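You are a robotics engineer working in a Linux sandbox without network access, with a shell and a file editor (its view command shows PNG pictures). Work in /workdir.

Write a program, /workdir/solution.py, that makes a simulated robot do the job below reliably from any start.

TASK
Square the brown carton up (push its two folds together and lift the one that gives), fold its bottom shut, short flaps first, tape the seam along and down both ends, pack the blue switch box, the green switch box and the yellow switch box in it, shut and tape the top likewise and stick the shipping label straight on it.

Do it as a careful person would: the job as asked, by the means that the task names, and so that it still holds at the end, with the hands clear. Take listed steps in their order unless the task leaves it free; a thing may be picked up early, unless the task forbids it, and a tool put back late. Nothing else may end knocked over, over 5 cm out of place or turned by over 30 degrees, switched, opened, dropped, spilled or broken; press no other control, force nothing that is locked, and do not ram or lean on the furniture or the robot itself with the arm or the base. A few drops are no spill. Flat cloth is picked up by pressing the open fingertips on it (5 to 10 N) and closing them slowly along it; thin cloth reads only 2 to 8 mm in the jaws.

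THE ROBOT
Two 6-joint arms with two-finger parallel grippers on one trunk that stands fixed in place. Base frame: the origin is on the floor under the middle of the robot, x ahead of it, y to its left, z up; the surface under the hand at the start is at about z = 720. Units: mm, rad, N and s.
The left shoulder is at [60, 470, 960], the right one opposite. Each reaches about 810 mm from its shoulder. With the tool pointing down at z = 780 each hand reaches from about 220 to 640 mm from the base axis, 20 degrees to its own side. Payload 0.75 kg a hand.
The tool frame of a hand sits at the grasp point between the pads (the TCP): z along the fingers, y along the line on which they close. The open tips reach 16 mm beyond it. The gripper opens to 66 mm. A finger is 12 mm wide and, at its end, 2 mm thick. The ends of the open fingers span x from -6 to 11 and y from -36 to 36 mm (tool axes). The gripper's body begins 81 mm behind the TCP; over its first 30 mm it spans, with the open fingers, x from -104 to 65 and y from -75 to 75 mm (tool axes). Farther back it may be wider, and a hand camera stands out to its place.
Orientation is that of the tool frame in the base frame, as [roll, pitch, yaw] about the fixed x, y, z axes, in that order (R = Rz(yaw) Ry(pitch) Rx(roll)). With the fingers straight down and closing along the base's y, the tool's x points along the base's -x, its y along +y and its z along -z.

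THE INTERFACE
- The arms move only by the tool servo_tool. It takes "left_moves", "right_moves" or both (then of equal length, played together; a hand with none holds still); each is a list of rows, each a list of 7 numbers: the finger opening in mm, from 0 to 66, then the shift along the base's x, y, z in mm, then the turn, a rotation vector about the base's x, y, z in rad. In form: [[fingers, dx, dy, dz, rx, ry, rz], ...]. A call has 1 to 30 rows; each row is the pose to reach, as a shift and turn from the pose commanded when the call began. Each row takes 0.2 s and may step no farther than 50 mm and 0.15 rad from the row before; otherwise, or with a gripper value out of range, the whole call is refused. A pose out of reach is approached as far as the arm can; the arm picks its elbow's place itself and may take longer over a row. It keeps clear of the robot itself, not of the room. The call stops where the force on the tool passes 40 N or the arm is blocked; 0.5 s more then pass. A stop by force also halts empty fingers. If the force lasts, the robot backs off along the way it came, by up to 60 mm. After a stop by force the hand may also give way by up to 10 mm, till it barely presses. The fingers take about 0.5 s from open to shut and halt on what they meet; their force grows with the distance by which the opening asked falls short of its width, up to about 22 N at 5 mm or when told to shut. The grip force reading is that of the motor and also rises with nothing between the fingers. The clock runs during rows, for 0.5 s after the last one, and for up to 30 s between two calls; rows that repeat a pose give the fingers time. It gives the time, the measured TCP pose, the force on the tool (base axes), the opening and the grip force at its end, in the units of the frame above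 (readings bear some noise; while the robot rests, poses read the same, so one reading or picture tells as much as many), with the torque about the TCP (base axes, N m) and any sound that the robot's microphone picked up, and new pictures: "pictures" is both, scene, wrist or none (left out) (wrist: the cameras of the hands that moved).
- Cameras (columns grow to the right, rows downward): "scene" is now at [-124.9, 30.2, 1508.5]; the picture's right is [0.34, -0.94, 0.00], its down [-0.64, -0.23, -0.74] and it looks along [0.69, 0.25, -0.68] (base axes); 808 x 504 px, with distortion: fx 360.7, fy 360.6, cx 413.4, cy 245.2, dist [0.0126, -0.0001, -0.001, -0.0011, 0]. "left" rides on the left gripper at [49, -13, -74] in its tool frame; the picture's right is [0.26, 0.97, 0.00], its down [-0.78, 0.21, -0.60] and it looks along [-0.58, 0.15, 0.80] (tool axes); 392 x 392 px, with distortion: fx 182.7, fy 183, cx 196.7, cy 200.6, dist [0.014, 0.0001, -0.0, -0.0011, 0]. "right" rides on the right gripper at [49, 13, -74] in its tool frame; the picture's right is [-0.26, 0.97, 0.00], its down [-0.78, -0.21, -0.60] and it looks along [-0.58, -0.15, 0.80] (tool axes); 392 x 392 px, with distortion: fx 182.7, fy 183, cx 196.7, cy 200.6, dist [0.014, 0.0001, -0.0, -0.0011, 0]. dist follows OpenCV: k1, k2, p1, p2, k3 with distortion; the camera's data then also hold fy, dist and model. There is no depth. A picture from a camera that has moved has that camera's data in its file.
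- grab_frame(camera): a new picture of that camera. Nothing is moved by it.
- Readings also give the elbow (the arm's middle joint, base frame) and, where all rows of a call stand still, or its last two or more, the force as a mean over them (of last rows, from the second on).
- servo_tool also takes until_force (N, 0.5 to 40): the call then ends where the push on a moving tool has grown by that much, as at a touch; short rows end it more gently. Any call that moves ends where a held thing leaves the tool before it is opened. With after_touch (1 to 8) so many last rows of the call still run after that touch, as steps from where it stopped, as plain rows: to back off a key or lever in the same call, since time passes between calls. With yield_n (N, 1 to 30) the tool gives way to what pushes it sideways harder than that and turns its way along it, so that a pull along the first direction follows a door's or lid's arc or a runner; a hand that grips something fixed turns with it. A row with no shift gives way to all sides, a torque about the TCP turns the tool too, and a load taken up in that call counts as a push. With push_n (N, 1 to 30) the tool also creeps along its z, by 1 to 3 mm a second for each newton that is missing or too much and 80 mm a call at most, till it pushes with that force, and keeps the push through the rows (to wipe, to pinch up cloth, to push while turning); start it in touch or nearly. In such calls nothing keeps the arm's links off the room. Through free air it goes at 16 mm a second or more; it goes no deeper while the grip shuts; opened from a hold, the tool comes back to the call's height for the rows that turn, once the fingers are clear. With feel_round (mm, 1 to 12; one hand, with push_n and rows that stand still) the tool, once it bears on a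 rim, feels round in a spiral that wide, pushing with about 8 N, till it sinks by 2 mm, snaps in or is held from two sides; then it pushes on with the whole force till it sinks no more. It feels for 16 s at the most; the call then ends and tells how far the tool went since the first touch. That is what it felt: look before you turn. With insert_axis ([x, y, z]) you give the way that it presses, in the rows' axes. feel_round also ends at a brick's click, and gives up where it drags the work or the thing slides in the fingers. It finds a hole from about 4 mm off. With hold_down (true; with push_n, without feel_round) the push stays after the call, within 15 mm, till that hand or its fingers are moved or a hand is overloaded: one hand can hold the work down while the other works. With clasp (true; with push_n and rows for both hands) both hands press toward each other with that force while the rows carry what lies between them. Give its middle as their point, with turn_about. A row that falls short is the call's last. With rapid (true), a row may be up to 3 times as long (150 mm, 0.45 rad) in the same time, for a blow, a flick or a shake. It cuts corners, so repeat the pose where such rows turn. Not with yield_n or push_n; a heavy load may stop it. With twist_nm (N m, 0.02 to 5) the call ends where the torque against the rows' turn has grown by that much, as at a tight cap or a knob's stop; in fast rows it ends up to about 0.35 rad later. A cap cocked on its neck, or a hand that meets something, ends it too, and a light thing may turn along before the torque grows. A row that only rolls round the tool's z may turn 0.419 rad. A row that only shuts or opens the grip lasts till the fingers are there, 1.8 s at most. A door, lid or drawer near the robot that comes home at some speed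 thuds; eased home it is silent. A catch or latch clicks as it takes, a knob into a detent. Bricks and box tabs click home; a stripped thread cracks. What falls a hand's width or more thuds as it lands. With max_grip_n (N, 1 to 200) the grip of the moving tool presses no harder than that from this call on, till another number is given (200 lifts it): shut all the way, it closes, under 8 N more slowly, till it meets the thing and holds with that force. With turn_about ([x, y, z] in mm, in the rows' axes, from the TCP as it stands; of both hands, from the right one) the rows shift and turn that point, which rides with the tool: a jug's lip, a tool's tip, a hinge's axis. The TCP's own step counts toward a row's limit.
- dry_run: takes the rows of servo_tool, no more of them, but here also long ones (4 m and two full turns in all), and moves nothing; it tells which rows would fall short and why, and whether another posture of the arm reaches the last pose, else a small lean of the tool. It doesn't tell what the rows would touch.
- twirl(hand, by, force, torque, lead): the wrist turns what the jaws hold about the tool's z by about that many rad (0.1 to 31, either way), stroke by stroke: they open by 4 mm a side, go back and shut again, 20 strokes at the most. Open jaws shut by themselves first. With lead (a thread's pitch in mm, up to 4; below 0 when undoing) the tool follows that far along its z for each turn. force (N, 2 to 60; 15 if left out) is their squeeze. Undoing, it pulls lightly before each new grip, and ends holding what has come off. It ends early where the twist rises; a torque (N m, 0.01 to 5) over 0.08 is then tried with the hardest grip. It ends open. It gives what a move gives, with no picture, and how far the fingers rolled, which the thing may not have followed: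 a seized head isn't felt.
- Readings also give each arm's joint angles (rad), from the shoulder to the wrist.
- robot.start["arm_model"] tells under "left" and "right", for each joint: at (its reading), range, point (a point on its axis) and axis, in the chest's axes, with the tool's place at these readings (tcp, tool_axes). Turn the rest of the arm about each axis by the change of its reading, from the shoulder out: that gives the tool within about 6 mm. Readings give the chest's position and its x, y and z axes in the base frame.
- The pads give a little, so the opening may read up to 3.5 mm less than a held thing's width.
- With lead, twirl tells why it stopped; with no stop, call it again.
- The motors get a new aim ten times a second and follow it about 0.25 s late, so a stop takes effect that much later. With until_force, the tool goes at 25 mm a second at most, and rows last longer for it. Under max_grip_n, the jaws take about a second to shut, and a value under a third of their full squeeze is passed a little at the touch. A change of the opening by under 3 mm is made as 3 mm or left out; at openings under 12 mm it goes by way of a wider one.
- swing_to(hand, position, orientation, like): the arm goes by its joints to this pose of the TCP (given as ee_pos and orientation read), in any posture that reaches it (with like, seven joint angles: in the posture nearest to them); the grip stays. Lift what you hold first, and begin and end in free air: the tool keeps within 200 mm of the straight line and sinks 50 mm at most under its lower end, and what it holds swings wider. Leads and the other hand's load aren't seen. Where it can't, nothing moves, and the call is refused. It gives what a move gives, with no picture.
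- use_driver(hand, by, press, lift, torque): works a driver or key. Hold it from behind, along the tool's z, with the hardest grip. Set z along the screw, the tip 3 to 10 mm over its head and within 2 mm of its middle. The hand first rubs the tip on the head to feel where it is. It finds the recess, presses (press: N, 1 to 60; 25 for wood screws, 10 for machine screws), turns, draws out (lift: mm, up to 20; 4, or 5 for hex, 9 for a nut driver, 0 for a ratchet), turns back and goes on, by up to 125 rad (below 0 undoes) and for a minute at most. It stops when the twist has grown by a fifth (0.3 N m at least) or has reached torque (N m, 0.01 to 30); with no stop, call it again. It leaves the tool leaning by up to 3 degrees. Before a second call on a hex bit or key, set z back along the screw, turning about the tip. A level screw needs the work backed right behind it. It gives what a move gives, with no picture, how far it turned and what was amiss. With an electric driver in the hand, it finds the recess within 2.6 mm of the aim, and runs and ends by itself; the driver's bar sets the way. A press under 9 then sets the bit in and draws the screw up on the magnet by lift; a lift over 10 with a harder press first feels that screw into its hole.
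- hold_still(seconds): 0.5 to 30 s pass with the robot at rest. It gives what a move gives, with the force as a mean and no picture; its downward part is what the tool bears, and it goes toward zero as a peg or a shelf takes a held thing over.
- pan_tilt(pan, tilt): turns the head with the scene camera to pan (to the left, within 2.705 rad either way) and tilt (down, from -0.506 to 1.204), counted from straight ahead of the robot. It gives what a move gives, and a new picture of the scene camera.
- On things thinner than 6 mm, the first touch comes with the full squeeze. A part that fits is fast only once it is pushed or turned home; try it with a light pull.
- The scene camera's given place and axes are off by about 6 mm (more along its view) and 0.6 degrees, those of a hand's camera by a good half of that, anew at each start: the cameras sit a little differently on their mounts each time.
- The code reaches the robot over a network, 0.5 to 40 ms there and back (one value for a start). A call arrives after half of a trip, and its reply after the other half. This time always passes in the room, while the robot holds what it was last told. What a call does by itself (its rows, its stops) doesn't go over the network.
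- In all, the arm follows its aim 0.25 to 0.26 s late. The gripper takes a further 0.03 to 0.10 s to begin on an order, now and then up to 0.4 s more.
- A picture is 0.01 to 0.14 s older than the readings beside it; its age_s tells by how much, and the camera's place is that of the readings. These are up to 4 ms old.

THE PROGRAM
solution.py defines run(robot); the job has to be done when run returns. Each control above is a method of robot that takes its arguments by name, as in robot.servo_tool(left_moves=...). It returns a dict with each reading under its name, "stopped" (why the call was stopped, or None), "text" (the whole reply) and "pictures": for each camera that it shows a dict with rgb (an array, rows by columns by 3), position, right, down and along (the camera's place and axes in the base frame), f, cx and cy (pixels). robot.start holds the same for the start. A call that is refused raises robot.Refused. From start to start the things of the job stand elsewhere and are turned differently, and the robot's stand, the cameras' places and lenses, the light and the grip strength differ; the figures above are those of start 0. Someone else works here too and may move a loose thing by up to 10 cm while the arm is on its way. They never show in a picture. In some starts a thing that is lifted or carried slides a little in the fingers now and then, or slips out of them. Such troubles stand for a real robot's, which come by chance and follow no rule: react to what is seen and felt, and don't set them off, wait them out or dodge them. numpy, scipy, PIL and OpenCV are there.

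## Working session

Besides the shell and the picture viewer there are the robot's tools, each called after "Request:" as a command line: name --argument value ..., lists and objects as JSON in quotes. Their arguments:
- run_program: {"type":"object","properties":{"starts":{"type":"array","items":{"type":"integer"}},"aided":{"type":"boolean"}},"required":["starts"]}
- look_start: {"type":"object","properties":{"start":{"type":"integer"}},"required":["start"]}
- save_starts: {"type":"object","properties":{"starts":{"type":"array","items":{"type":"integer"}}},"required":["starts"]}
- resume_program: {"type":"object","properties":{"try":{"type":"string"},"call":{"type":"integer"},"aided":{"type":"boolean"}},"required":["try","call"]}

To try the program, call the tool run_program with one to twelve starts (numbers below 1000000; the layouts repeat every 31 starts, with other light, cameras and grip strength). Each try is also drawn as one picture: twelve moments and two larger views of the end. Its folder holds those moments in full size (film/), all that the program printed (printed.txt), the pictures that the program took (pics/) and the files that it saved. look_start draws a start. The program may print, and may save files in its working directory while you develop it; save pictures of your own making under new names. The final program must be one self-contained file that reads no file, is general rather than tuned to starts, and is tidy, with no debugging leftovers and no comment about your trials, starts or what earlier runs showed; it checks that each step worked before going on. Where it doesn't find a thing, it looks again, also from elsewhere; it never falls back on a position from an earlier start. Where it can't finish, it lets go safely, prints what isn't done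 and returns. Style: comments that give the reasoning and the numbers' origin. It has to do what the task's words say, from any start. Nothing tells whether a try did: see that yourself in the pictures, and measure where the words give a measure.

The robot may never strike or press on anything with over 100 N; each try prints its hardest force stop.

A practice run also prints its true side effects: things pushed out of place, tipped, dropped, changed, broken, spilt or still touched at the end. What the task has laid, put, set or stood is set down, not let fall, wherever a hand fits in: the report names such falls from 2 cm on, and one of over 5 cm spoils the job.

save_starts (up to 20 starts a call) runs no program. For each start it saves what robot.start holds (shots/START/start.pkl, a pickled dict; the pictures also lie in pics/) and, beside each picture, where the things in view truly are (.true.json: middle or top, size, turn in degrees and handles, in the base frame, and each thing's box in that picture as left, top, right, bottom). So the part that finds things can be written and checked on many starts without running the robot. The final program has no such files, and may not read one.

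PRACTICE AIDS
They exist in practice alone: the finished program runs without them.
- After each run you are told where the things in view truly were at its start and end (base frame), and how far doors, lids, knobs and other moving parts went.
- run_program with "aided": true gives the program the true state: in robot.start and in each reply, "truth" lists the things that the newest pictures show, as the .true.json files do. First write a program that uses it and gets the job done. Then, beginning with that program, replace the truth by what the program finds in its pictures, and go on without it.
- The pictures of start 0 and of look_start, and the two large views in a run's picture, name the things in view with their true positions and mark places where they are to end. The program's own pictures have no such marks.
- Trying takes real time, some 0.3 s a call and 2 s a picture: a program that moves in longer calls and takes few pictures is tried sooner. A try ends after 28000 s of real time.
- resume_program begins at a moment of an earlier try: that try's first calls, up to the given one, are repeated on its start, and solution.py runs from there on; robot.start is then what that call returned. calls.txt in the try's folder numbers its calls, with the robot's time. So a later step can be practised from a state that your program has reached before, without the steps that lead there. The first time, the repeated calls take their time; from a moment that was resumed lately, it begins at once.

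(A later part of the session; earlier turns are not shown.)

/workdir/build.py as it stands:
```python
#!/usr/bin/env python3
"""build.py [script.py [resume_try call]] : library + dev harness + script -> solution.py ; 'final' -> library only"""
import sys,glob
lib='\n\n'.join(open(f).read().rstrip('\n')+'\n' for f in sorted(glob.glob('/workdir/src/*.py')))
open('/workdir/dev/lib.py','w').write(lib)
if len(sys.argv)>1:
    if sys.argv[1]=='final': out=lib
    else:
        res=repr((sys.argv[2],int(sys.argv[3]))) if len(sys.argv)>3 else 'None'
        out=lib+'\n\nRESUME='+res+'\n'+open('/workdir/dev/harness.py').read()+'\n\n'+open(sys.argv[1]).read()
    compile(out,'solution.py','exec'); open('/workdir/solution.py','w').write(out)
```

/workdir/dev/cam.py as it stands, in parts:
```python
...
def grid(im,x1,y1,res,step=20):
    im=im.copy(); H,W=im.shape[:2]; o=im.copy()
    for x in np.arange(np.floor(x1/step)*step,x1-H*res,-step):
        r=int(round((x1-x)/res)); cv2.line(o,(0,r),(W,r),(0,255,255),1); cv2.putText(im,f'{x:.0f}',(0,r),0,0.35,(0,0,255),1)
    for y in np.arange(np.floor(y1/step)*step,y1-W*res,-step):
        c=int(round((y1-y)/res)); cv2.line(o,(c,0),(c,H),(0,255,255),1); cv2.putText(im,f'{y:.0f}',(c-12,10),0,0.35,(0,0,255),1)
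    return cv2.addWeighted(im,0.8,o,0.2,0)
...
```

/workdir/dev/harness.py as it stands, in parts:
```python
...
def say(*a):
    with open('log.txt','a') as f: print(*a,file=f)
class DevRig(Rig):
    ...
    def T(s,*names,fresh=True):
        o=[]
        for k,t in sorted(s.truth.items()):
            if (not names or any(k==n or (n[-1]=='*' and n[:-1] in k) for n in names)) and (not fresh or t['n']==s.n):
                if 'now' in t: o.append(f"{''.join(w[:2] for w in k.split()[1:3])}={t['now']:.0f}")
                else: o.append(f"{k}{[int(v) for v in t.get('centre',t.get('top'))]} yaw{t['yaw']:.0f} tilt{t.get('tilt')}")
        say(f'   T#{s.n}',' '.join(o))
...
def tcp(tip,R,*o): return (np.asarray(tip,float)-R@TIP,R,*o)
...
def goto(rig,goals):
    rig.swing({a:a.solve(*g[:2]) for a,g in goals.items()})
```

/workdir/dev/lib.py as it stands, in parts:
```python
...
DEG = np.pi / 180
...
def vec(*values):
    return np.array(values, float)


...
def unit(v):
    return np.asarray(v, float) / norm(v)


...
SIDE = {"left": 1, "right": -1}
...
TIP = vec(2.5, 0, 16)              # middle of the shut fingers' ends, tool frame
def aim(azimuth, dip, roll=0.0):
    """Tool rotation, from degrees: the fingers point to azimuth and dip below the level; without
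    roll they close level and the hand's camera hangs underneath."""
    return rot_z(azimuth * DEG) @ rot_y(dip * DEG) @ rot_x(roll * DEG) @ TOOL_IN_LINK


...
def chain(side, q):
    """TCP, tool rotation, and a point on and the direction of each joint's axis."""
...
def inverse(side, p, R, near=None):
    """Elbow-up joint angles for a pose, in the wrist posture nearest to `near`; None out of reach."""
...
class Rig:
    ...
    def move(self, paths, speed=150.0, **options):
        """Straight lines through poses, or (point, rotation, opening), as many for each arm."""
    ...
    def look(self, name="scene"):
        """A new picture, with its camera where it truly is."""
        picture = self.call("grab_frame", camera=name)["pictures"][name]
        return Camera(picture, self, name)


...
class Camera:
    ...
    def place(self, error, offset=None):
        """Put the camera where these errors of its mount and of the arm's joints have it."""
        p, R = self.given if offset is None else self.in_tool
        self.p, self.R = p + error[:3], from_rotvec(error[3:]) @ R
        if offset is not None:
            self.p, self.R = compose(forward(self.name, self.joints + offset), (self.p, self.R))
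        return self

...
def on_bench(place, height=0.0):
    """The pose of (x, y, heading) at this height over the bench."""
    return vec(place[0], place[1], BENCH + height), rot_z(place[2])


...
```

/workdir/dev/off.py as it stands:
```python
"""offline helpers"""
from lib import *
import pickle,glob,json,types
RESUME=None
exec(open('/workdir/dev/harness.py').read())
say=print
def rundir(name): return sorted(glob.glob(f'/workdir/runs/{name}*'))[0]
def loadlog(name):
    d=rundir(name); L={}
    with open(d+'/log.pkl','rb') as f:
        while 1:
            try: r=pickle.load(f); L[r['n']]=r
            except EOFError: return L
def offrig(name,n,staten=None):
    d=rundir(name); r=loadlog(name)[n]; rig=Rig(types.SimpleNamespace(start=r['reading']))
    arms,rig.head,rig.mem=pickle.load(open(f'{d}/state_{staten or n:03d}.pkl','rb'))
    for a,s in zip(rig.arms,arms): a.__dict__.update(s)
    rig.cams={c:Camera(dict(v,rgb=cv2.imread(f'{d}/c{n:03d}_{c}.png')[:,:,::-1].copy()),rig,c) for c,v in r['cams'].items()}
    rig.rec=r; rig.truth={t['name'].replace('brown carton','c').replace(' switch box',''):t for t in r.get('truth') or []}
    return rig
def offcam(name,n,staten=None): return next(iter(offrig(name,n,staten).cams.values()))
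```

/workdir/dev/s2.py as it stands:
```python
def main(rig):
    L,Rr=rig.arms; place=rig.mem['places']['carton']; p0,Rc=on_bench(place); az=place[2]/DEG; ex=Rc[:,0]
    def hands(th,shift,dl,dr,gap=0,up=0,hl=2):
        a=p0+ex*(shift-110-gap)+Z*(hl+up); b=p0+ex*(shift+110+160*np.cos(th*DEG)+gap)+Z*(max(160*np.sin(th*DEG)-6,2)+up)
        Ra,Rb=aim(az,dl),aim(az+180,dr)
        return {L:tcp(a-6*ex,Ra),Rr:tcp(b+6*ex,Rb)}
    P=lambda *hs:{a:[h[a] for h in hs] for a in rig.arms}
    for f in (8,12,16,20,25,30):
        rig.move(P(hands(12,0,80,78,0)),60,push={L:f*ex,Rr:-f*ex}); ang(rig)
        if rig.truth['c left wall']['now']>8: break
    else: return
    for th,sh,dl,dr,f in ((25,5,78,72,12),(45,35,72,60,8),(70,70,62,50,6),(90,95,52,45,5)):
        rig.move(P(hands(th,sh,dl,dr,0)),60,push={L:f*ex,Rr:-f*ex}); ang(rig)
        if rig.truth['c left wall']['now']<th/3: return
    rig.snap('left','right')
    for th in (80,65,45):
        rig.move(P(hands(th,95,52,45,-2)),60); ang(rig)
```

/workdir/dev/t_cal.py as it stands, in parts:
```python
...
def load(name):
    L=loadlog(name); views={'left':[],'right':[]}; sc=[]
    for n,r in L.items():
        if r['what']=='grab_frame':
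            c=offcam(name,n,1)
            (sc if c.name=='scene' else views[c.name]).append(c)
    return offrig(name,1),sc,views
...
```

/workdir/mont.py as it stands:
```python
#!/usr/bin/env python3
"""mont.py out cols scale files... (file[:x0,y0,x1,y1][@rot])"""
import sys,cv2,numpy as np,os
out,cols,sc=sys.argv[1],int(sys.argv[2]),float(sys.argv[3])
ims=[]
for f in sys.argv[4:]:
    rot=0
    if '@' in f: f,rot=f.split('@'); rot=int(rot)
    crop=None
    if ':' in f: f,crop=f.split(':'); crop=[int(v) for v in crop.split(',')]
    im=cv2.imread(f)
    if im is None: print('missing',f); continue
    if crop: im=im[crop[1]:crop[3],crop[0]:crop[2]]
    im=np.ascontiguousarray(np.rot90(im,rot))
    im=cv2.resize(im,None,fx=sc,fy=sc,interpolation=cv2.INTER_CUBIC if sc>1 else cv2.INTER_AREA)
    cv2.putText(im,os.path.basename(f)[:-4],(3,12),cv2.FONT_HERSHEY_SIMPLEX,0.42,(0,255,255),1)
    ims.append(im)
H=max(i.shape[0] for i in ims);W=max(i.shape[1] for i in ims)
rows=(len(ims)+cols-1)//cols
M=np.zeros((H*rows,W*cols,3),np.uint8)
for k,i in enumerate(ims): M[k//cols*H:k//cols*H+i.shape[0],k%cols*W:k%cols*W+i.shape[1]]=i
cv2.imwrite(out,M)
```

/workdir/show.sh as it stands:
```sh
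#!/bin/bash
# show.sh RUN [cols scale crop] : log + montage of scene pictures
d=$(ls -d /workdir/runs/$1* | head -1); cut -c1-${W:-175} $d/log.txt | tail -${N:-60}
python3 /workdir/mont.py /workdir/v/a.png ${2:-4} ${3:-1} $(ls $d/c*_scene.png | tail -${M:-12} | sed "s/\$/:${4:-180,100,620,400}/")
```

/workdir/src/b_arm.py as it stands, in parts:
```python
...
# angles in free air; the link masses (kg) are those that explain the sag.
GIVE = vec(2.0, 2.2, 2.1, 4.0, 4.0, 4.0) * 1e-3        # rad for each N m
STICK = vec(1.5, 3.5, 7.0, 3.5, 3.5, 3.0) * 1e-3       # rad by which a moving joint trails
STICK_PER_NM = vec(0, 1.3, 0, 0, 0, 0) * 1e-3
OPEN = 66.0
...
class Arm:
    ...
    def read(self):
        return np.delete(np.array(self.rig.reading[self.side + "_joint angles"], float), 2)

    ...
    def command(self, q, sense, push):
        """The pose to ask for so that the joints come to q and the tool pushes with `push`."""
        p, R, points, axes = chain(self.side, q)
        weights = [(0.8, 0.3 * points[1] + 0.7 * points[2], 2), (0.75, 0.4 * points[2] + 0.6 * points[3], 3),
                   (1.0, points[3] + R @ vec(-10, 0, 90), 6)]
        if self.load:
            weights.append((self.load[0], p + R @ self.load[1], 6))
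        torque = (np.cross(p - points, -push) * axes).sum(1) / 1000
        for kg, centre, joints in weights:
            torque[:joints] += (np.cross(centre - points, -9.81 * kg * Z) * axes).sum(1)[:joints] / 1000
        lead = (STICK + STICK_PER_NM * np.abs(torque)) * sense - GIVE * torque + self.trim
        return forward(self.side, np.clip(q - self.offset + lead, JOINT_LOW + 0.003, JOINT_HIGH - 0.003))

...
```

View /workdir/v/a.png

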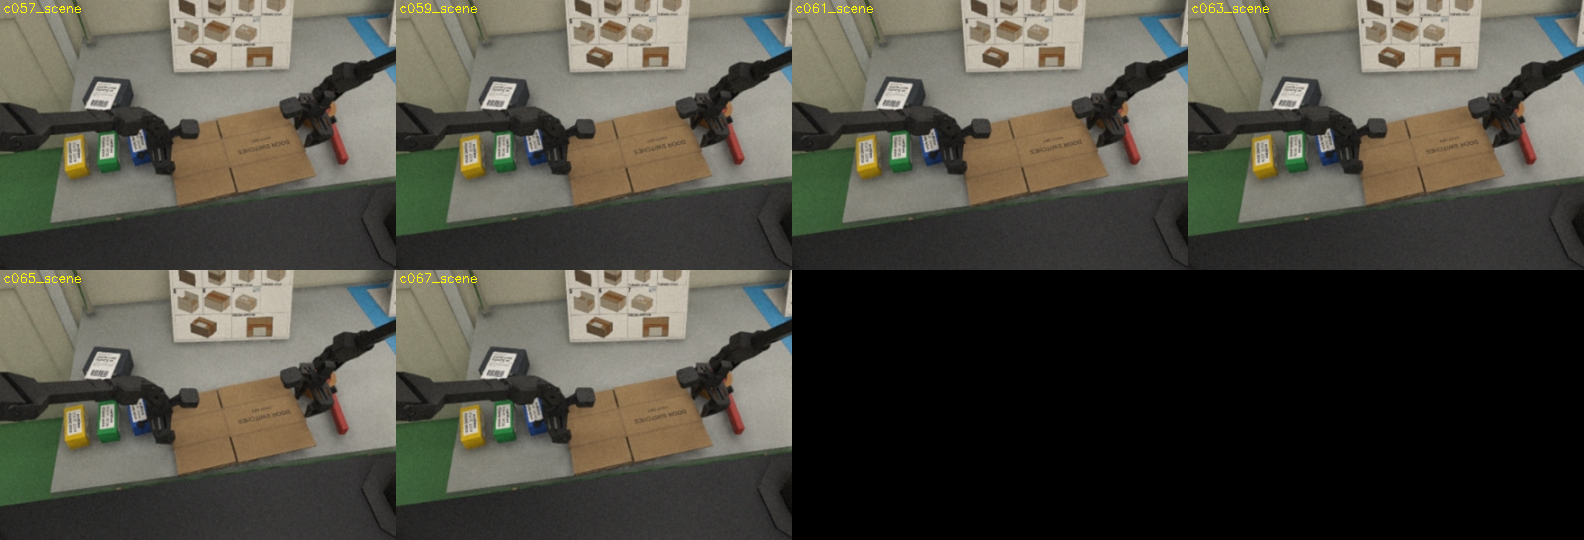

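```bash
cd /workdir; cat > dev/t_give.py <<'E'
from off import *
import sys
np.set_printoptions(precision=2)
def grav(side,q):
    p,R,points,axes=chain(side,q); t=np.zeros(6)
    for kg,c,j in [(0.8,0.3*points[1]+0.7*points[2],2),(0.75,0.4*points[2]+0.6*points[3],3),(1.0,points[3]+R@vec(-10,0,90),6)]:
        t[:j]+=(np.cross(c-points,-9.81*kg*Z)*axes).sum(1)[:j]/1000
    return t
def data(names,side):
    D=[]
    for name in names:
        L=loadlog(name); d=rundir(name)
        for n,r in L.items():
            if r['what']!='servo_tool' or r['stopped']: continue
            arms,_,_=pickle.load(open(f'{d}/state_{n:03d}.pkl','rb')); a=arms[side=='right']
            q=np.delete(np.array(r[side+'_joint angles']),2); qc=inverse(side,*a['sent'],q)
            p,R,points,axes=chain(side,q); F=np.array(r[side+'_ft_force']);T=np.array(r[side+'_ft_torque'])
            tau=(np.cross(p-points,F)*axes).sum(1)/1000+axes@T
            D.append((q-qc,tau,grav(side,q),a['sense']))
    return [np.array(x) for x in zip(*D)]
if __name__=='__main__':
  for names in (['009_start1/'[:-1],'010','011','012','013'],['009_start26']):
    for side in SIDE:
        E,TAU,G,S=data(names,side); print(side,len(E))
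        for j in range(6):
            A=np.stack([np.ones(len(E)),TAU[:,j],G[:,j]],1); 
            if j in (0,): A[:,2]=0
            c=np.linalg.lstsq(A,E[:,j],rcond=1e-5)[0]
            print('  ',j,c*1000,'res %.2f'%(1000*np.std(E[:,j]-A@c)),'tau range',TAU[:,j].min().round(2),TAU[:,j].max().round(2),'E',(E[:,j].min()*1000).round(1),(E[:,j].max()*1000).round(1))
E
cd dev; python3 t_give.py
```

```text
left 65
   0 [-2.52  9.38  0.  ] res 3.67 tau range -2.31 0.51 E -25.1 3.8
   1 [3.8  6.26 1.5 ] res 13.34 tau range -5.19 3.12 E -9.8 51.4
   2 [-7.6   6.2   4.18] res 7.15 tau range -1.87 3.02 E -7.4 49.7
   3 [ 0.67 11.58 31.52] res 4.67 tau range -0.89 0.27 E -19.2 9.1
   4 [ 1.45 -0.28  8.53] res 6.85 tau range -1.29 1.84 E -23.4 17.4
   5 [ -1.74  11.11 152.31] res 5.86 tau range -0.13 0.05 E -10.1 13.3
right 65
   0 [-0.17 12.51  0.  ] res 4.52 tau range -2.22 1.39 E -29.2 24.3
   1 [12.45  8.06  0.01] res 9.11 tau range -4.18 0.98 E -6.1 31.6
   2 [1.96 6.55 1.54] res 4.00 tau range -2.33 2.23 E -6.3 33.1
   3 [-0.7  10.09  9.1 ] res 4.09 tau range -0.81 0.34 E -21.5 6.1
   4 [-2.15  5.16  7.78] res 4.96 tau range -1.2 1.22 E -17.1 13.1
   5 [-1.36 77.31 83.4 ] res 6.32 tau range -0.39 0.07 E -43.0 8.4
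left 19
   0 [ 0.39 -2.74  0.  ] res 2.31 tau range -0.35 0.49 E -2.0 5.7
   1 [ 0.51 -6.85  2.29] res 7.26 tau range -0.32 0.6 E -4.4 38.2
   2 [-64.16   7.16  17.77] res 9.71 tau range -1.72 1.34 E -29.3 24.5
   3 [ 1.51 11.74 25.57] res 3.01 tau range -0.16 0.14 E -14.0 7.1
   4 [  3.5    1.2  -14.42] res 3.79 tau range -1.26 1.07 E -3.4 15.6
   5 [  1.06 -73.7  180.37] res 4.26 tau range -0.07 0.07 E -8.8 25.2
right 19
   0 [0.1  6.85 0.  ] res 3.47 tau range -0.3 0.39 E -6.5 7.8
   1 [  7.6  -17.97   0.99] res 6.81 tau range -0.26 0.51 E -2.2 29.8
   2 [18.82  6.85 -2.57] res 1.98 tau range -1.48 1.18 E -3.5 18.2
   3 [ 0.29 -4.28 17.06] res 1.76 tau range -0.24 0.23 E -8.9 6.8
   4 [ 0.92  4.   11.46] res 1.29 tau range -1.01 0.83 E -8.1 6.1
   5 [ 0.22 -6.79 14.51] res 4.04 tau range -0.04 0.04 E -10.4 8.5
```

```bash
cd /workdir; cat > dev/s3.py <<'E'
def main(rig):
    A=rig.right; A.opening=0
    for R,tip in ((aim(0,90),vec(380,-620,720)),(aim(10,50,90),vec(520,-620,720))):
        goto(rig,{A:tcp(tip+120*Z,R)}); rig.move({A:[tcp(tip+20*Z,R)]}); rig.move({A:[tcp(tip,R)]},50)
        for dz in (4,8,12,16,20): rig.move({A:[tcp(tip-dz*Z,R)]},50)
        for d in (X,Y):
            for k in (4,8,12,6,0,-6,-12,-6,0): rig.move({A:[tcp(tip-20*Z+k*d,R)]},50)
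        for dz in (15,10,5,0): rig.move({A:[tcp(tip-dz*Z,R)]},50)
        rig.move({A:[tcp(tip+120*Z,R)]})
E
python3 build.py dev/s3.py 009_start1 41
```

```text
(no output)
```

Request:
resume_program --try "009_start1" --call 41

```text
start 1: the program ran to its end; ended at 132 s after 62 calls; force stops 31, the hardest at 61 N; side effects: none; picture: runs/014_start1/film.png
truly, at the start (base frame, mm): blue switch box middle [446.0, 123.0, 743.0], turned 10.0 degrees; brown carton inside top [331.0, -77.0, 803.0], turned -87.0 degrees; green switch box middle [434.0, 207.0, 743.0], turned 2.0 degrees; yellow switch box middle [428.0, 296.0, 743.0], turned 9.0 degrees; shipping label middle [609.0, 221.0, 795.0], turned -105.0 degrees; brown carton left wall middle [373.0, -44.0, 728.0], turned to 2.0 degrees (shut 90.0, open 0.0); brown carton left bottom flap middle [286.0, -49.0, 728.0], turned to 0.0 degrees (shut 90.0, open 0.0); brown carton front bottom flap middle [284.0, -80.0, 722.0], turned to 0.0 degrees (shut 90.0, open 0.0); brown carton left top flap middle [461.0, -39.0, 728.0], turned to 0.0 degrees (shut 90.0, open 0.0); brown carton front top flap middle [466.0, -69.0, 722.0], turned to 0.0 degrees (shut 90.0, open 0.0); brown carton back wall middle [385.0, -234.0, 731.0], turned to 178.0 degrees (shut 90.0, open 0.0); brown carton back bottom flap middle [293.0, -239.0, 731.0], turned to 0.0 degrees (shut 90.0, open 0.0); brown carton back top flap middle [476.0, -229.0, 731.0], turned to 0.0 degrees (shut 90.0, open 0.0); label feeder middle [634.0, 214.0, 757.0], turned -105.0 degrees
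truly, at the end (base frame, mm): blue switch box middle [446.0, 123.0, 743.0], turned 10.0 degrees; brown carton inside top [331.0, -77.0, 803.0], turned -87.0 degrees; green switch box middle [434.0, 207.0, 743.0], turned 2.0 degrees; yellow switch box middle [428.0, 296.0, 743.0], turned 9.0 degrees; shipping label middle [609.0, 221.0, 795.0], turned -105.0 degrees; red tape gun middle [449.0, -437.0, 749.0], turned -5.0 degrees; blue door switch middle [577.0, -859.0, 738.0], turned -90.0 degrees; switch carrier middle [643.0, -850.0, 728.0], turned -90.0 degrees; brown carton back top flap middle [476.0, -229.0, 731.0], turned to 0.0 degrees (shut 90.0, open 0.0); brown carton back wall middle [385.0, -234.0, 731.0], turned to 178.0 degrees (shut 90.0, open 0.0)
truly, parts that move: brown carton left wall turns from 90 (shut) to 0 (open) degrees: 2 at the start, 2 to 2 on the way, 2 at the end; brown carton left bottom flap turns from 90 (shut) to 0 (open) degrees: 0 at the start, 0 to 0 on the way, 0 at the end; brown carton front bottom flap turns from 90 (shut) to 0 (open) degrees: 0 at the start, 0 to 0 on the way, 0 at the end; brown carton left top flap turns from 90 (shut) to 0 (open) degrees: 0 at the start, 0 to 0 on the way, 0 at the end; brown carton front top flap turns from 90 (shut) to 0 (open) degrees: 0 at the start, 0 to 0 on the way, 0 at the end; brown carton back wall turns from 90 (shut) to 0 (open) degrees: 178 at the start, 178 to 178 on the way, 178 at the end; brown carton back bottom flap turns from 90 (shut) to 0 (open) degrees: 0 at the start, 0 to 0 on the way, 0 at the end; brown carton back top flap turns from 90 (shut) to 0 (open) degrees: 0 at the start, 0 to 0 on the way, 0 at the end
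```

```bash
cd /workdir/dev; grep -c . ../runs/014*/log.txt; tail -3 ../runs/014*/log.txt; cat > t_give2.py <<'E'
from t_give import *
import matplotlib; matplotlib.use('Agg'); import matplotlib.pyplot as P
f,ax=P.subplots(2,3,figsize=(15,8))
for names,side in ((['014'],'right'),(['012','013'],'right'),(['012','013'],'left')):
    E,TAU,G,S=data(names,side)
    for j in range(6): ax.flat[j].plot(TAU[:,j],E[:,j]*1000,'.-',lw=.5); ax.flat[j].grid(True); ax.flat[j].set_title(str(j))
P.tight_layout(); P.savefig('/workdir/v/a.png',dpi=90)
E
python3 t_give2.py
```

```text
63
#102 t130.6 r tip[ 523.7 -623.   727.1] e[ 3.4 -2.8  6.9] a[-0.4 -1.  -0.4] F[ 2.1 -1.4 -3.3] w0.0 
#103 t131.9 r tip[ 525.9 -621.6  845.3] e[ 5.6 -1.5  5.1] a[-0.1 -1.1 -0. ] F[ 0.2  0.4 -2.2] w0.0 
real time 73 cpu 1Traceback (most recent call last):
  File "/workdir/dev/t_give2.py", line 2, in <module>
    import matplotlib; matplotlib.use('Agg'); import matplotlib.pyplot as P
    ^^^^^^^^^^^^^^^^^
ModuleNotFoundError: No module named 'matplotlib'
```

```bash
cd /workdir/dev; cut -c1-200 ../runs/014*/log.txt | sed -n '1,14p;32,46p'
```

```text
#42 t67.2 r tip[ 380.7 -621.4  839.4] e[ 0.7 -1.5 -0.6] a[ 0.2 -0.   0. ] F[ 0.3 -0.9  1.7] w0.0 
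#43 t68.5 r tip[ 378.7 -621.4  739.4] e[-1.2 -1.5 -0.7] a[ 0.2  0.3 -0.2] F[-0.8 -0.8  0.9] w0.0 
#44 t69.5 r tip[ 379.  -621.4  719.8] e[-0.9 -1.4 -0.2] a[ 0.1  0.4 -0.3] F[-1.7  0.1  1.8] w0.0 
#45 t70.2 r tip[ 379.3 -621.5  718.7] e[-0.6 -1.6  2.7] a[ 0.1  0.4 -0.3] F[-9.   3.2 16.5] w0.0 
#46 t70.9 r tip[ 379.7 -621.9  718.9] e[-0.2 -1.9  6.9] a[ 0.1  0.4 -0.3] F[-12.1   4.8  27. ] w0.0 
#47 t72.0 r tip[ 380.6 -619.2  719.1] e[0. 0. 0.] a[0. 0. 0.] F[-7.6  3.3 20.1] w1.7 stopped in row 1 (right hand): the force on the tool passed its limit at 40 N (the reading
#48 t73.2 r tip[ 380.5 -619.8  719.2] e[0. 0. 0.] a[0. 0. 0.] F[-1.5  0.8  9.6] w0.0 stopped in row 2 (right hand): the force on the tool passed its limit at 51 N (the reading
#49 t74.2 r tip[ 379.8 -620.2  719.2] e[0. 0. 0.] a[0. 0. 0.] F[-0.8  0.3  8.9] w0.0 stopped in row 2 (right hand): the force on the tool passed its limit at 49 N (the reading
#50 t75.3 r tip[ 380.3 -620.   719. ] e[0. 0. 0.] a[0. 0. 0.] F[-0.4  0.7  8. ] w0.0 stopped in row 2 (right hand): the force on the tool passed its limit at 55 N (the reading
#51 t76.4 r tip[ 380.6 -620.4  719.1] e[0. 0. 0.] a[0. 0. 0.] F[-1.4  0.3  7.9] w0.0 stopped in row 3 (right hand): the force on the tool passed its limit at 47 N (the reading
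#52 t77.6 r tip[ 379.8 -619.7  719. ] e[0. 0. 0.] a[0. 0. 0.] F[-0.5  1.7  8.2] w0.0 stopped in row 3 (right hand): the force on the tool passed its limit at 56 N (the reading
#53 t78.6 r tip[ 379.9 -620.1  718.8] e[0. 0. 0.] a[0. 0. 0.] F[-0.2  0.8  7.6] w0.0 stopped in row 2 (right hand): the force on the tool passed its limit at 60 N (the reading
#54 t79.7 r tip[ 380.3 -620.2  719.2] e[0. 0. 0.] a[0. 0. 0.] F[-2.   1.5  7.2] w0.0 stopped in row 2 (right hand): the force on the tool passed its limit at 46 N (the reading
#55 t80.9 r tip[ 380.7 -620.3  719.7] e[0. 0. 0.] a[0. 0. 0.] F[-2.7  1.2  6.1] w0.0 stopped in row 3 (right hand): the force on the tool passed its limit at 61 N (the reading
#73 t103.1 r tip[ 525.2 -622.6  844.5] e[ 5.2 -2.3  4.5] a[-0.9  0.1 -0.5] F[-1.6  0.7  1.5] w0.0 
#74 t104.4 r tip[ 524.1 -625.2  742.9] e[ 4.1 -4.8  3. ] a[-0.9  0.3 -0.9] F[-2.3  1.3  2.2] w0.0 
#75 t105.3 r tip[ 522.5 -623.4  722.9] e[ 2.5 -3.1  3. ] a[-0.6  0.3 -0.9] F[-2.   0.1  2.7] w0.0 
#76 t106.0 r tip[ 523.5 -623.4  720.7] e[ 3.4 -3.1  4.8] a[-0.5  0.1 -0.8] F[-8.   2.   9.6] w0.0 
#77 t106.7 r tip[ 524.1 -624.6  720.1] e[ 4.  -4.3  8.1] a[-0.7 -0.3 -0.5] F[-20.4   5.6  24.2] w0.1 
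#78 t107.8 r tip[ 524.3 -623.6  720.5] e[0. 0. 0.] a[0. 0. 0.] F[-8.2  1.9  8.5] w0.0 stopped in row 1 (right hand): the force on the tool passed its limit at 40 N (the reading
#79 t108.7 r tip[ 525.9 -625.2  720.5] e[ 5.4 -5.2 16.2] a[-0.6 -2.1  0.1] F[-24.1   6.7  28.5] w0.0 
#80 t109.6 r tip[ 525.7 -624.1  720.6] e[0. 0. 0.] a[0. 0. 0.] F[-6.7  1.9  7.9] w0.0 stopped in row 1 (right hand): the force on the tool passed its limit at 46 N (the reading
#81 t110.9 r tip[ 526.7 -625.5  721. ] e[0. 0. 0.] a[0. 0. 0.] F[-7.2  2.   8.3] w0.0 stopped in row 3 (right hand): the force on the tool passed its limit at 48 N (the reading
#82 t112.2 r tip[ 528.9 -626.4  720.8] e[0. 0. 0.] a[0. 0. 0.] F[-5.5  0.8  6.7] w0.0 stopped in row 3 (right hand): the force on the tool passed its limit at 55 N (the reading
#83 t113.3 r tip[ 532.  -627.5  720.6] e[0. 0. 0.] a[0. 0. 0.] F[-4.4  1.3  5.4] w0.0 stopped in row 3 (right hand): the force on the tool passed its limit at 54 N (the reading
#84 t114.5 r tip[ 533.6 -628.2  720. ] e[ 7.  -8.  19.6] a[-0.9 -2.6 -0.2] F[-22.1   4.5  28.9] w0.0 
#85 t115.3 r tip[ 532.8 -628.   720.8] e[12.1 -7.7 20.3] a[-0.6 -3.  -0.9] F[ 5.8 -2.5  4.6] w0.0 
#86 t116.0 r tip[ 528.6 -626.5  721. ] e[13.9 -6.2 20.5] a[-0.7 -3.  -0.8] F[ 6.8 -2.7  3.5] w0.0 
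#87 t116.7 r tip[ 524.2 -626.3  720.8] e[15.5 -6.  20.3] a[-0.6 -3.2 -0.7] F[ 8.3 -2.4  4.2] w0.0 
```

```bash
cd /workdir/dev; cat > plot.py <<'E'
import cv2,numpy as np
COL=[(200,0,0),(0,0,220),(0,150,0),(0,140,255),(160,0,160),(120,120,0)]
def plot(series,title='',W=420,H=320):
    im=np.full((H,W,3),255,np.uint8); P=np.vstack([np.c_[x,y] for x,y in series]); lo,hi=P.min(0),P.max(0); sp=np.maximum(hi-lo,1e-9); lo=lo-.06*sp; sp=sp*1.12
    f=lambda x,y:(int((x-lo[0])/sp[0]*W),int(H-(y-lo[1])/sp[1]*H))
    for ax in (0,1):
        st=10**np.floor(np.log10(sp[ax]/4)); st*=[k for k in(1,2,5,10) if sp[ax]/(st*k)<9][0]
        for v in np.arange(np.ceil(lo[ax]/st)*st,lo[ax]+sp[ax],st):
            a,b=(f(v,lo[1]),f(v,lo[1]+sp[1])) if ax==0 else (f(lo[0],v),f(lo[0]+sp[0],v))
            cv2.line(im,a,b,(220,)*3); cv2.putText(im,'%g'%round(v,6),(a[0]+1,a[1]-3),0,.35,(0,0,0))
    for (x,y),c in zip(series,COL*9):
        pts=[f(a,b) for a,b in zip(x,y)]
        for p in pts: cv2.circle(im,p,2,c,-1)
        cv2.polylines(im,[np.array(pts)],False,tuple(int(v*.4+153) for v in c))
    cv2.putText(im,title,(40,14),0,.5,(0,0,0)); return im
def grid(ims,cols,name='/workdir/v/a.png'):
    while len(ims)%cols: ims.append(ims[0]*0)
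    cv2.imwrite(name,np.vstack([np.hstack(ims[k:k+cols]) for k in range(0,len(ims),cols)]))
E
cat > t_give2.py <<'E'
from t_give import *; from plot import *
D=[data(n,s) for n,s in ((['014'],'right'),(['012','013'],'right'),(['012','013'],'left'))]
grid([plot([(T[:,j],E[:,j]*1000) for E,T,G,S in D],str(j)) for j in range(6)],3)
E
python3 t_give2.py
```

```text
(no output)
```

View /workdir/v/a.png

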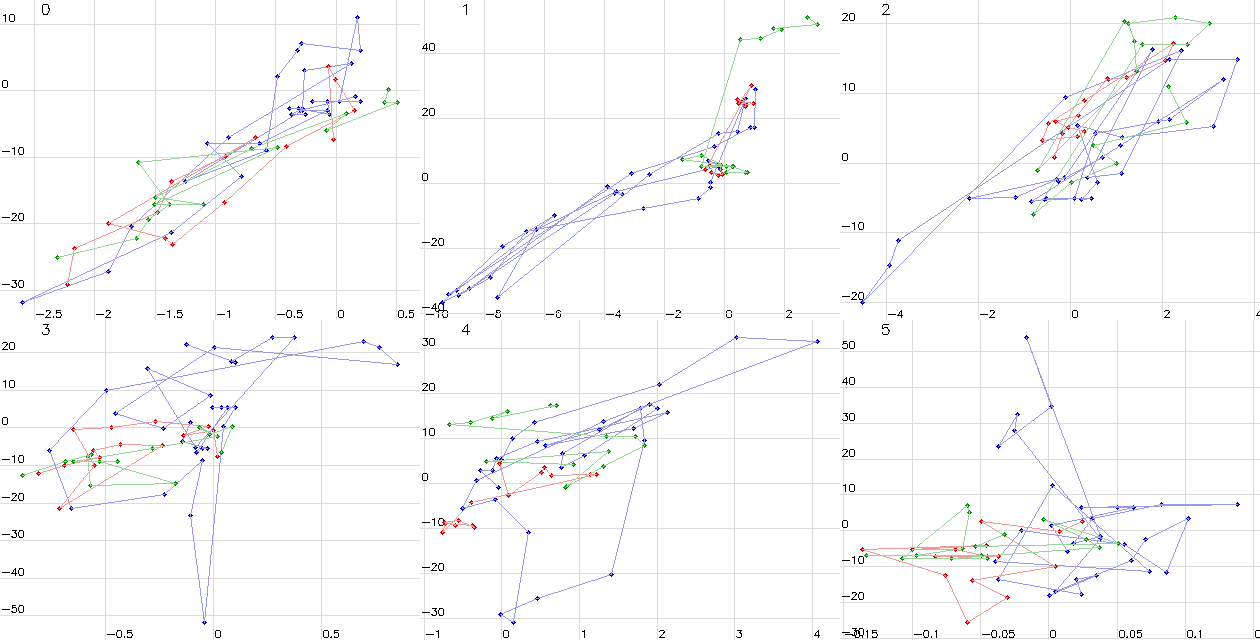

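```bash
cd /workdir; python3 - <<'E'
import re
s=open('src/b_arm.py').read()
s=s.replace("GIVE = vec(2.0, 2.2, 2.1, 4.0, 4.0, 4.0) * 1e-3        #","GIVE = vec(11.5, 5.0, 4.2, 12.0, 7.0, 12.0) * 1e-3     #")
s=s.replace("vec(0, 1.3, 0, 0, 0, 0)","vec(0, 2.9, 0, 0, 0, 0)")
s=s.replace("[(0.8, 0.3 * points[1] + 0.7 * points[2], 2), (0.75, 0.4","[(0.25, 0.3 * points[1] + 0.7 * points[2], 2), (0.33, 0.4").replace("(1.0, points[3] + R","(0.48, points[3] + R")
s=s.replace("""        torque = (np.cross(p - points, -push) * axes).sum(1) / 1000
""","""        torque = np.zeros(6)
""").replace("""        lead = (STICK + STICK_PER_NM * np.abs(torque)) * sense - GIVE * torque + self.trim
""","""        pushing = (np.cross(p + R @ TIP - points, push) * axes).sum(1) / 1000
        lead = (STICK + STICK_PER_NM * np.abs(torque)) * sense + GIVE * (pushing - torque) + self.trim
""")
open('src/b_arm.py','w').write(s)
E
sed -i 's/for f in (8,12,16,20,25,30)/for f in (6,10,14,18,22,26)/' dev/s2.py; python3 build.py dev/s2.py 012_start1 55
```

```text
(no output)
```

Request:
resume_program --try "012_start1" --call 55 --aided true

```text
start 1: the program ran to its end; ended at 91 s after 28 calls; force stops 0; side effects: ship carton left is still touched; ship carton right is still touched; picture: runs/015_start1/film.png
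truly, at the start (base frame, mm): blue switch box middle [446.0, 123.0, 743.0], turned 10.0 degrees; brown carton inside top [331.0, -77.0, 803.0], turned -87.0 degrees; green switch box middle [434.0, 207.0, 743.0], turned 2.0 degrees; yellow switch box middle [428.0, 296.0, 743.0], turned 9.0 degrees; shipping label middle [609.0, 221.0, 795.0], turned -105.0 degrees; brown carton left wall middle [373.0, -44.0, 728.0], turned to 2.0 degrees (shut 90.0, open 0.0); brown carton left bottom flap middle [286.0, -49.0, 728.0], turned to 0.0 degrees (shut 90.0, open 0.0); brown carton front bottom flap middle [284.0, -80.0, 722.0], turned to 0.0 degrees (shut 90.0, open 0.0); brown carton left top flap middle [461.0, -39.0, 728.0], turned to 0.0 degrees (shut 90.0, open 0.0); brown carton front top flap middle [466.0, -69.0, 722.0], turned to 0.0 degrees (shut 90.0, open 0.0); brown carton back wall middle [385.0, -234.0, 731.0], turned to 178.0 degrees (shut 90.0, open 0.0); brown carton back bottom flap middle [293.0, -239.0, 731.0], turned to 0.0 degrees (shut 90.0, open 0.0); brown carton back top flap middle [476.0, -229.0, 731.0], turned to 0.0 degrees (shut 90.0, open 0.0); label feeder middle [634.0, 214.0, 757.0], turned -105.0 degrees
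truly, at the end (base frame, mm): brown carton middle [370.0, -173.0, 737.0], turned -87.0 degrees; blue switch box middle [446.0, 123.0, 743.0], turned 10.0 degrees; brown carton inside top [325.0, -164.0, 818.0], turned -87.0 degrees; green switch box middle [434.0, 207.0, 743.0], turned 2.0 degrees; yellow switch box middle [428.0, 296.0, 743.0], turned 9.0 degrees; shipping label middle [609.0, 221.0, 795.0], turned -105.0 degrees; brown carton right wall middle [379.0, -344.0, 805.0], turned to 32.6 degrees (shut 90.0, open 0.0); brown carton left wall middle [368.0, -124.0, 777.0], turned to 32.6 degrees (shut 90.0, open 0.0); brown carton right top flap middle [466.0, -339.0, 805.0], turned to 0.3 degrees (shut 90.0, open 0.0); brown carton back wall middle [376.0, -294.0, 845.0], turned to 147.4 degrees (shut 90.0, open 0.0); brown carton left top flap middle [455.0, -119.0, 777.0], turned to 0.0 degrees (shut 90.0, open 0.0); brown carton right bottom flap middle [292.0, -348.0, 805.0], turned to -0.0 degrees (shut 90.0, open 0.0); brown carton left bottom flap middle [280.0, -128.0, 777.0], turned to 0.0 degrees (shut 90.0, open 0.0); red tape gun middle [449.0, -437.0, 749.0], turned -5.0 degrees; brown carton back top flap middle [468.0, -289.0, 845.0], turned to 0.0 degrees (shut 90.0, open 0.0); brown carton front top flap middle [462.0, -169.0, 737.0], turned to 0.2 degrees (shut 90.0, open 0.0)
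truly, parts that move: brown carton left wall turns from 90 (shut) to 0 (open) degrees: 2 at the start, 2 to 54.4 on the way, 32.6 at the end; brown carton left bottom flap turns from 90 (shut) to 0 (open) degrees: 0 at the start, 0 to 0 on the way, 0 at the end; brown carton front bottom flap turns from 90 (shut) to 0 (open) degrees: 0 at the start, 0 to 0 on the way, 0 at the end; brown carton left top flap turns from 90 (shut) to 0 (open) degrees: 0 at the start, 0 to 0 on the way, 0 at the end; brown carton front top flap turns from 90 (shut) to 0 (open) degrees: 0 at the start, 0 to 0.2 on the way, 0.2 at the end; brown carton back wall turns from 90 (shut) to 0 (open) degrees: 178 at the start, 125.6 to 178 on the way, 147.4 at the end; brown carton back bottom flap turns from 90 (shut) to 0 (open) degrees: 0 at the start, 0 to 0 on the way, 0 at the end; brown carton back top flap turns from 90 (shut) to 0 (open) degrees: 0 at the start, 0 to 0 on the way, 0 at the end
```

```bash
cd /workdir; M=8 ./show.sh 015 4 0.9
```

```text
#56 t77.6 l tip[376.6  42.  721.6] e[ 4.4  0.5 -0.4] a[ 0.2 -0.2 -0. ] F[ 3.4  0.1 -2.6] w66.0 
#56 t77.6 r tip[ 395.6 -347.   747.5] e[-0.5 -0.6  0.2] a[-0.   0.1 -0.1] F[ 3.7 -4.5 -3. ] w66.0 
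   T#57 c[376, -73, 729] yaw-87 tilt4 babo=0 bawa=178 frto=0 c inside[331, -70, 811] yaw-87 tiltNone lebo=0 leto=0 lewa=2 ribo=-0 rito=-0 riwa=2
#58 t78.4 l tip[376.4  41.8 722. ] e[ 4.2  0.4 -0. ] a[ 0.1 -0.3 -0.2] F[ 4.6  1.9 -4.5] w66.0 
#58 t78.4 r tip[ 395.4 -347.4  747.5] e[-0.6 -1.   0.2] a[ 0.   0.2 -0.1] F[ 1.7 -8.5 -2.7] w66.0 
   T#59 c[375, -73, 730] yaw-87 tilt4 babo=0 bawa=178 frto=0 c inside[331, -70, 811] yaw-87 tiltNone lebo=0 leto=0 lewa=2 ribo=-0 rito=-0 riwa=2
#60 t79.1 l tip[376.   40.9 723.1] e[ 3.8 -0.5  1.1] a[-0.1 -0.3 -0.3] F[ 1.1 10.2 -4.2] w66.0 
#60 t79.1 r tip[ 395.4 -347.   748.3] e[-0.6 -0.7  1. ] a[ 0.1  0.2 -0.2] F[  0.6 -12.8  -1.7] w66.0 
   T#61 c[375, -73, 730] yaw-87 tilt4 babo=0 bawa=178 frto=0 c inside[331, -70, 811] yaw-87 tiltNone lebo=0 leto=0 lewa=2 ribo=-0 rito=-0 riwa=2
#62 t79.9 l tip[375.8  41.2 722.6] e[ 3.6 -0.1  0.6] a[-0.1 -0.3 -0.3] F[ 0.4 13.5 -3.9] w66.0 
#62 t79.9 r tip[ 396.  -347.4  748.3] e[-0.1 -1.1  1. ] a[ 0.1  0.  -0.1] F[  4.2 -15.7  -1.9] w66.0 
   T#63 c[375, -74, 730] yaw-87 tilt4 babo=0 bawa=178 frto=0 c inside[331, -70, 812] yaw-87 tiltNone lebo=0 leto=0 lewa=2 ribo=-0 rito=-0 riwa=2
#64 t80.6 l tip[375.6  41.  722.6] e[ 3.4 -0.3  0.6] a[-0.1 -0.2 -0.2] F[ 3.2 14.1 -5.5] w66.0 
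#64 t80.6 r tip[ 395.1 -347.6  747.9] e[-1.  -1.3  0.7] a[ 0.1  0.2 -0.2] F[  2.9 -19.1  -1.5] w66.0 
   T#65 c[375, -74, 730] yaw-87 tilt4 babo=0 bawa=178 frto=0 c inside[331, -71, 812] yaw-87 tiltNone lebo=0 leto=0 lewa=2 ribo=-0 rito=-0 riwa=2
#66 t81.4 l tip[376.5  40.1 723.3] e[ 4.3 -1.2  1.3] a[-0.4 -0.4 -0. ] F[ 1.4 20.2 -4. ] w66.0 
#66 t81.4 r tip[ 395.6 -346.9  749. ] e[-0.5 -0.6  1.8] a[ 0.2  0.  -0.2] F[  2.9 -21.5   0.4] w66.0 
   T#67 c[375, -75, 722] yaw-87 tilt0 babo=0 bawa=168 frto=0 c inside[331, -78, 804] yaw-87 tiltNone lebo=0 leto=0 lewa=12 ribo=-0 rito=-0 riwa=12
#68 t82.6 l tip[376.   37.7 722.3] e[3.4 1.3 0.3] a[ 0.1 -0.4 -0.1] F[ 2.6  6.5 -3.5] w66.0 
#68 t82.6 r tip[ 393.7 -338.5  782.2] e[-2.   1.4  0.6] a[-0.  -0.2 -0.2] F[  2.7 -10.5  -0.6] w66.0 
   T#69 c[375, -78, 722] yaw-87 tilt0 babo=0 bawa=155 frto=0 c inside[330, -80, 804] yaw-87 tiltNone lebo=0 leto=0 lewa=25 ribo=-0 rito=-0 riwa=25
#70 t84.2 l tip[377.5   8.2 722.2] e[3.2 1.6 0.2] a[ 0.2 -0.2  0.1] F[-3.1 11.8  0.6] w66.0 
#70 t84.2 r tip[ 395.5 -334.6  829.5] e[-0.1  3.4  2.3] a[ 0.1 -0.3 -0.1] F[ 0.5 -6.1  1.4] w66.0 
   T#71 c[377, -108, 722] yaw-87 tilt0 babo=0 bato=0 bawa=134 frto=0 c inside[333, -111, 804] yaw-87 tiltNone lebo=0 leto=0 lewa=46 ribo=-0 rito=-0 riwa=46
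#72 t85.5 l tip[370.9 -36.  725.1] e[-5.6 -7.5  3. ] a[-0.4 -0.4 -0.8] F[-2.4  3.1  0.5] w66.0 
#72 t85.5 r tip[ 392.3 -309.6  865.7] e[-1.7  5.   1.3] a[ 0.2 -0.1  0.9] F[ 0.2 -0.5 -1.8] w66.0 
   T#73 c[370, -150, 748] yaw-87 tilt12 babo=0 bato=0 bawa=126 frto=0 c inside[322, -136, 827] yaw-87 tiltNone lebo=0 leto=0 lewa=54 ribo=-0 rito=-0 riwa=54
#74 t86.9 l tip[372.5 -60.2 725.9] e[-5.4 -6.7  3.8] a[-0.5 -0.2 -1. ] F[-0.3  0.9  1. ] w66.0 
#74 t86.9 r tip[ 390.3 -278.6  874.4] e[-1.8  6.4  0.4] a[ 0.  -0.   0.8] F[-1.3 -0.1  0.7] w66.0 
   T#75 c[368, -161, 781] yaw-88 tilt32 babo=0 bato=0 bawa=147 frto=0 c inside[320, -119, 849] yaw-88 tiltNone lebo=0 leto=0 lewa=33 ribo=-0 rito=0 riwa=33
#78 t88.1 l tip[374.3 -58.  723.8] e[-3.8 -2.6  1.8] a[-0.   0.2  0. ] F[-3.6  3.7  4.5] w66.0 
#78 t88.1 r tip[ 392.2 -311.1  870. ] e[-1.7 -0.4 -1.5] a[-0.2 -0.2  0.1] F[-0.2 -0.3  0.9] w66.0 
   T#79 c[370, -164, 770] yaw-87 tilt26 babo=0 bato=0 bawa=147 frto=0 c inside[324, -131, 843] yaw-87 tiltNone lebo=0 leto=0 lewa=33 ribo=-0 rito=0 riwa=33
#80 t89.5 l tip[375.  -58.  724.2] e[-3.  -2.6  2.2] a[-0.1  0.2  0.1] F[-4.1  4.4  4.2] w66.0 
#80 t89.5 r tip[ 395.9 -351.3  856.9] e[-0.5 -0.8 -2.1] a[-0.  -0.1  0.1] F[-3.3  0.2  0.7] w66.0 
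   T#81 c[371, -169, 757] yaw-87 tilt19 babo=0 bato=0 bawa=147 frto=0 c inside[325, -145, 835] yaw-87 tiltNone lebo=0 leto=0 lewa=33 ribo=-0 rito=0 riwa=33
#82 t91.0 l tip[374.9 -57.8 723.6] e[-3.2 -2.4  1.6] a[-0.   0.1 -0. ] F[-4.5  3.3  3.5] w66.0 
#82 t91.0 r tip[ 399.3 -396.5  827.2] e[ 0.2 -0.7  0. ] a[ 0.1 -0.   0.2] F[-2.   0.6 -0.8] w66.0 
   T#83 c[370, -173, 737] yaw-87 tilt8 bato=0 bawa=147 frto=0 c inside[325, -164, 818] yaw-87 tiltNone lebo=0 leto=0 lewa=33 ribo=-0 rito=0 riwa=33
real time 49 cpu 2
```

View /workdir/v/a.png

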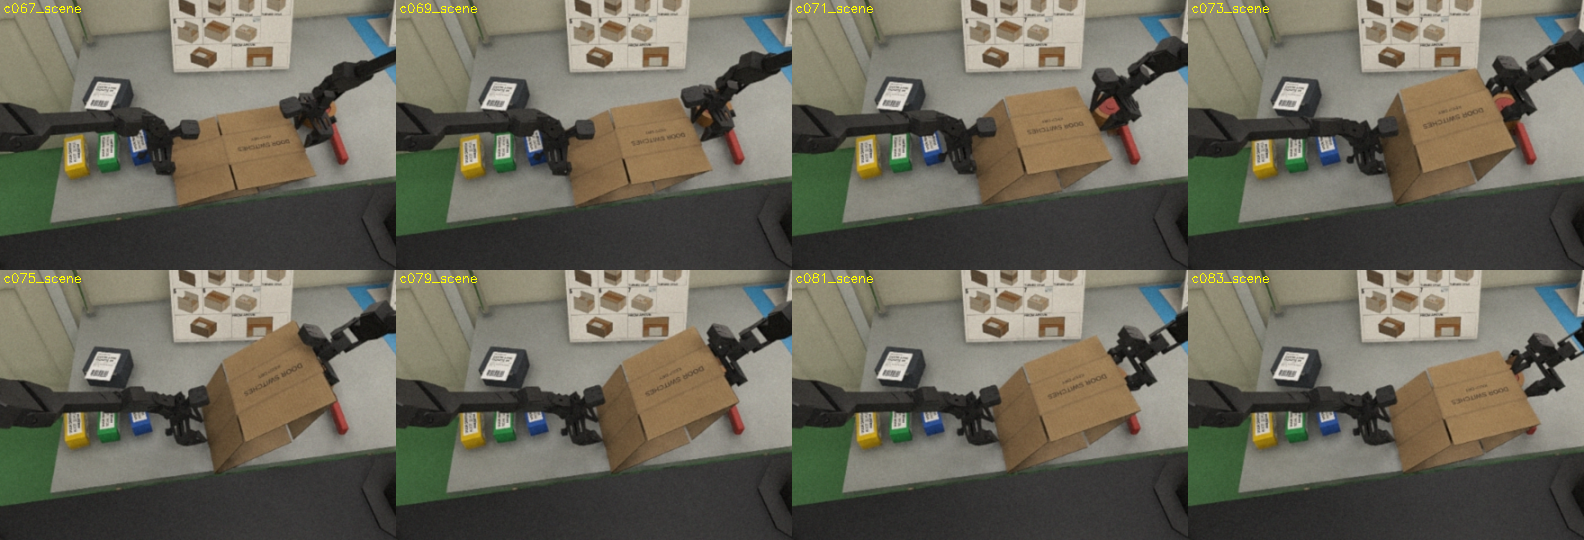

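```bash
cd /workdir; cat >> dev/harness.py <<'E'
def brief(rig,cam='scene'):
    c=rig.look(cam); t=rig.truth; f=lambda k:('%.0f'%t[k]['now'] if k in t and t[k]['n']==rig.n else '?')
    w=[t[k]['now'] if 'back' not in k else 180-t[k]['now'] for k in ('c left wall','c right wall','c back wall') if k in t and t[k]['n']==rig.n]
    b=t.get('c'); 
    say(f'   T#{rig.n} wall',w[:1],'bottom FLBR',*[f(f'c {s} bottom flap') for s in('front','left','back','right')],'top',*[f(f'c {s} top flap') for s in('front','left','back','right')],
        (b['centre'],b['yaw'],b['tilt']) if b and b['n']==rig.n else '')
    rig.wall=w[0] if w else None
    return c
E
cat > dev/s2.py <<'E'
def main(rig):
    L,Rr=rig.arms; place=rig.mem['places']['carton']; p0,Rc=on_bench(place); az=place[2]/DEG; ex=Rc[:,0]; C=vec(-4,0,9)
    def hands(th,tau,shift,dl,dr):
        th,tau=th*DEG,tau*DEG
        c=p0+ex*(shift+110); a=c-220*(ex*np.cos(tau)-Z*np.sin(tau))+8*Z; b=c+160*(ex*np.cos(th-tau)+Z*np.sin(th-tau))
        Ra,Rb=aim(az,dl),aim(az+180,dr)
        return {L:(a-Ra@C,Ra),Rr:(b-Rb@C,Rb)},unit(b-a)
    def go(*a,f):
        h,d=hands(*a); rig.move({k:[v] for k,v in h.items()},60,push={L:f*d,Rr:-f*d})
    go(25,0,5,78,85,f=10); go(45,0,35,72,88,f=7); brief(rig)
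    go(65,0,65,58,90,f=5); brief(rig)
    go(85,0,90,45,90,f=4); brief(rig)
    go(100,15,90,45,90,f=4); brief(rig)
    go(115,30,90,45,85,f=4); brief(rig)
    go(130,45,90,45,80,f=4); brief(rig)
    go(115,30,90,45,85,f=2); brief(rig)
    go(100,15,90,45,90,f=1); brief(rig)
    go(85,0,90,45,90,f=0); brief(rig)
    go(65,0,90,45,90,f=0); brief(rig)
E
python3 build.py dev/s2.py 015_start1 67
```

```text
(no output)
```

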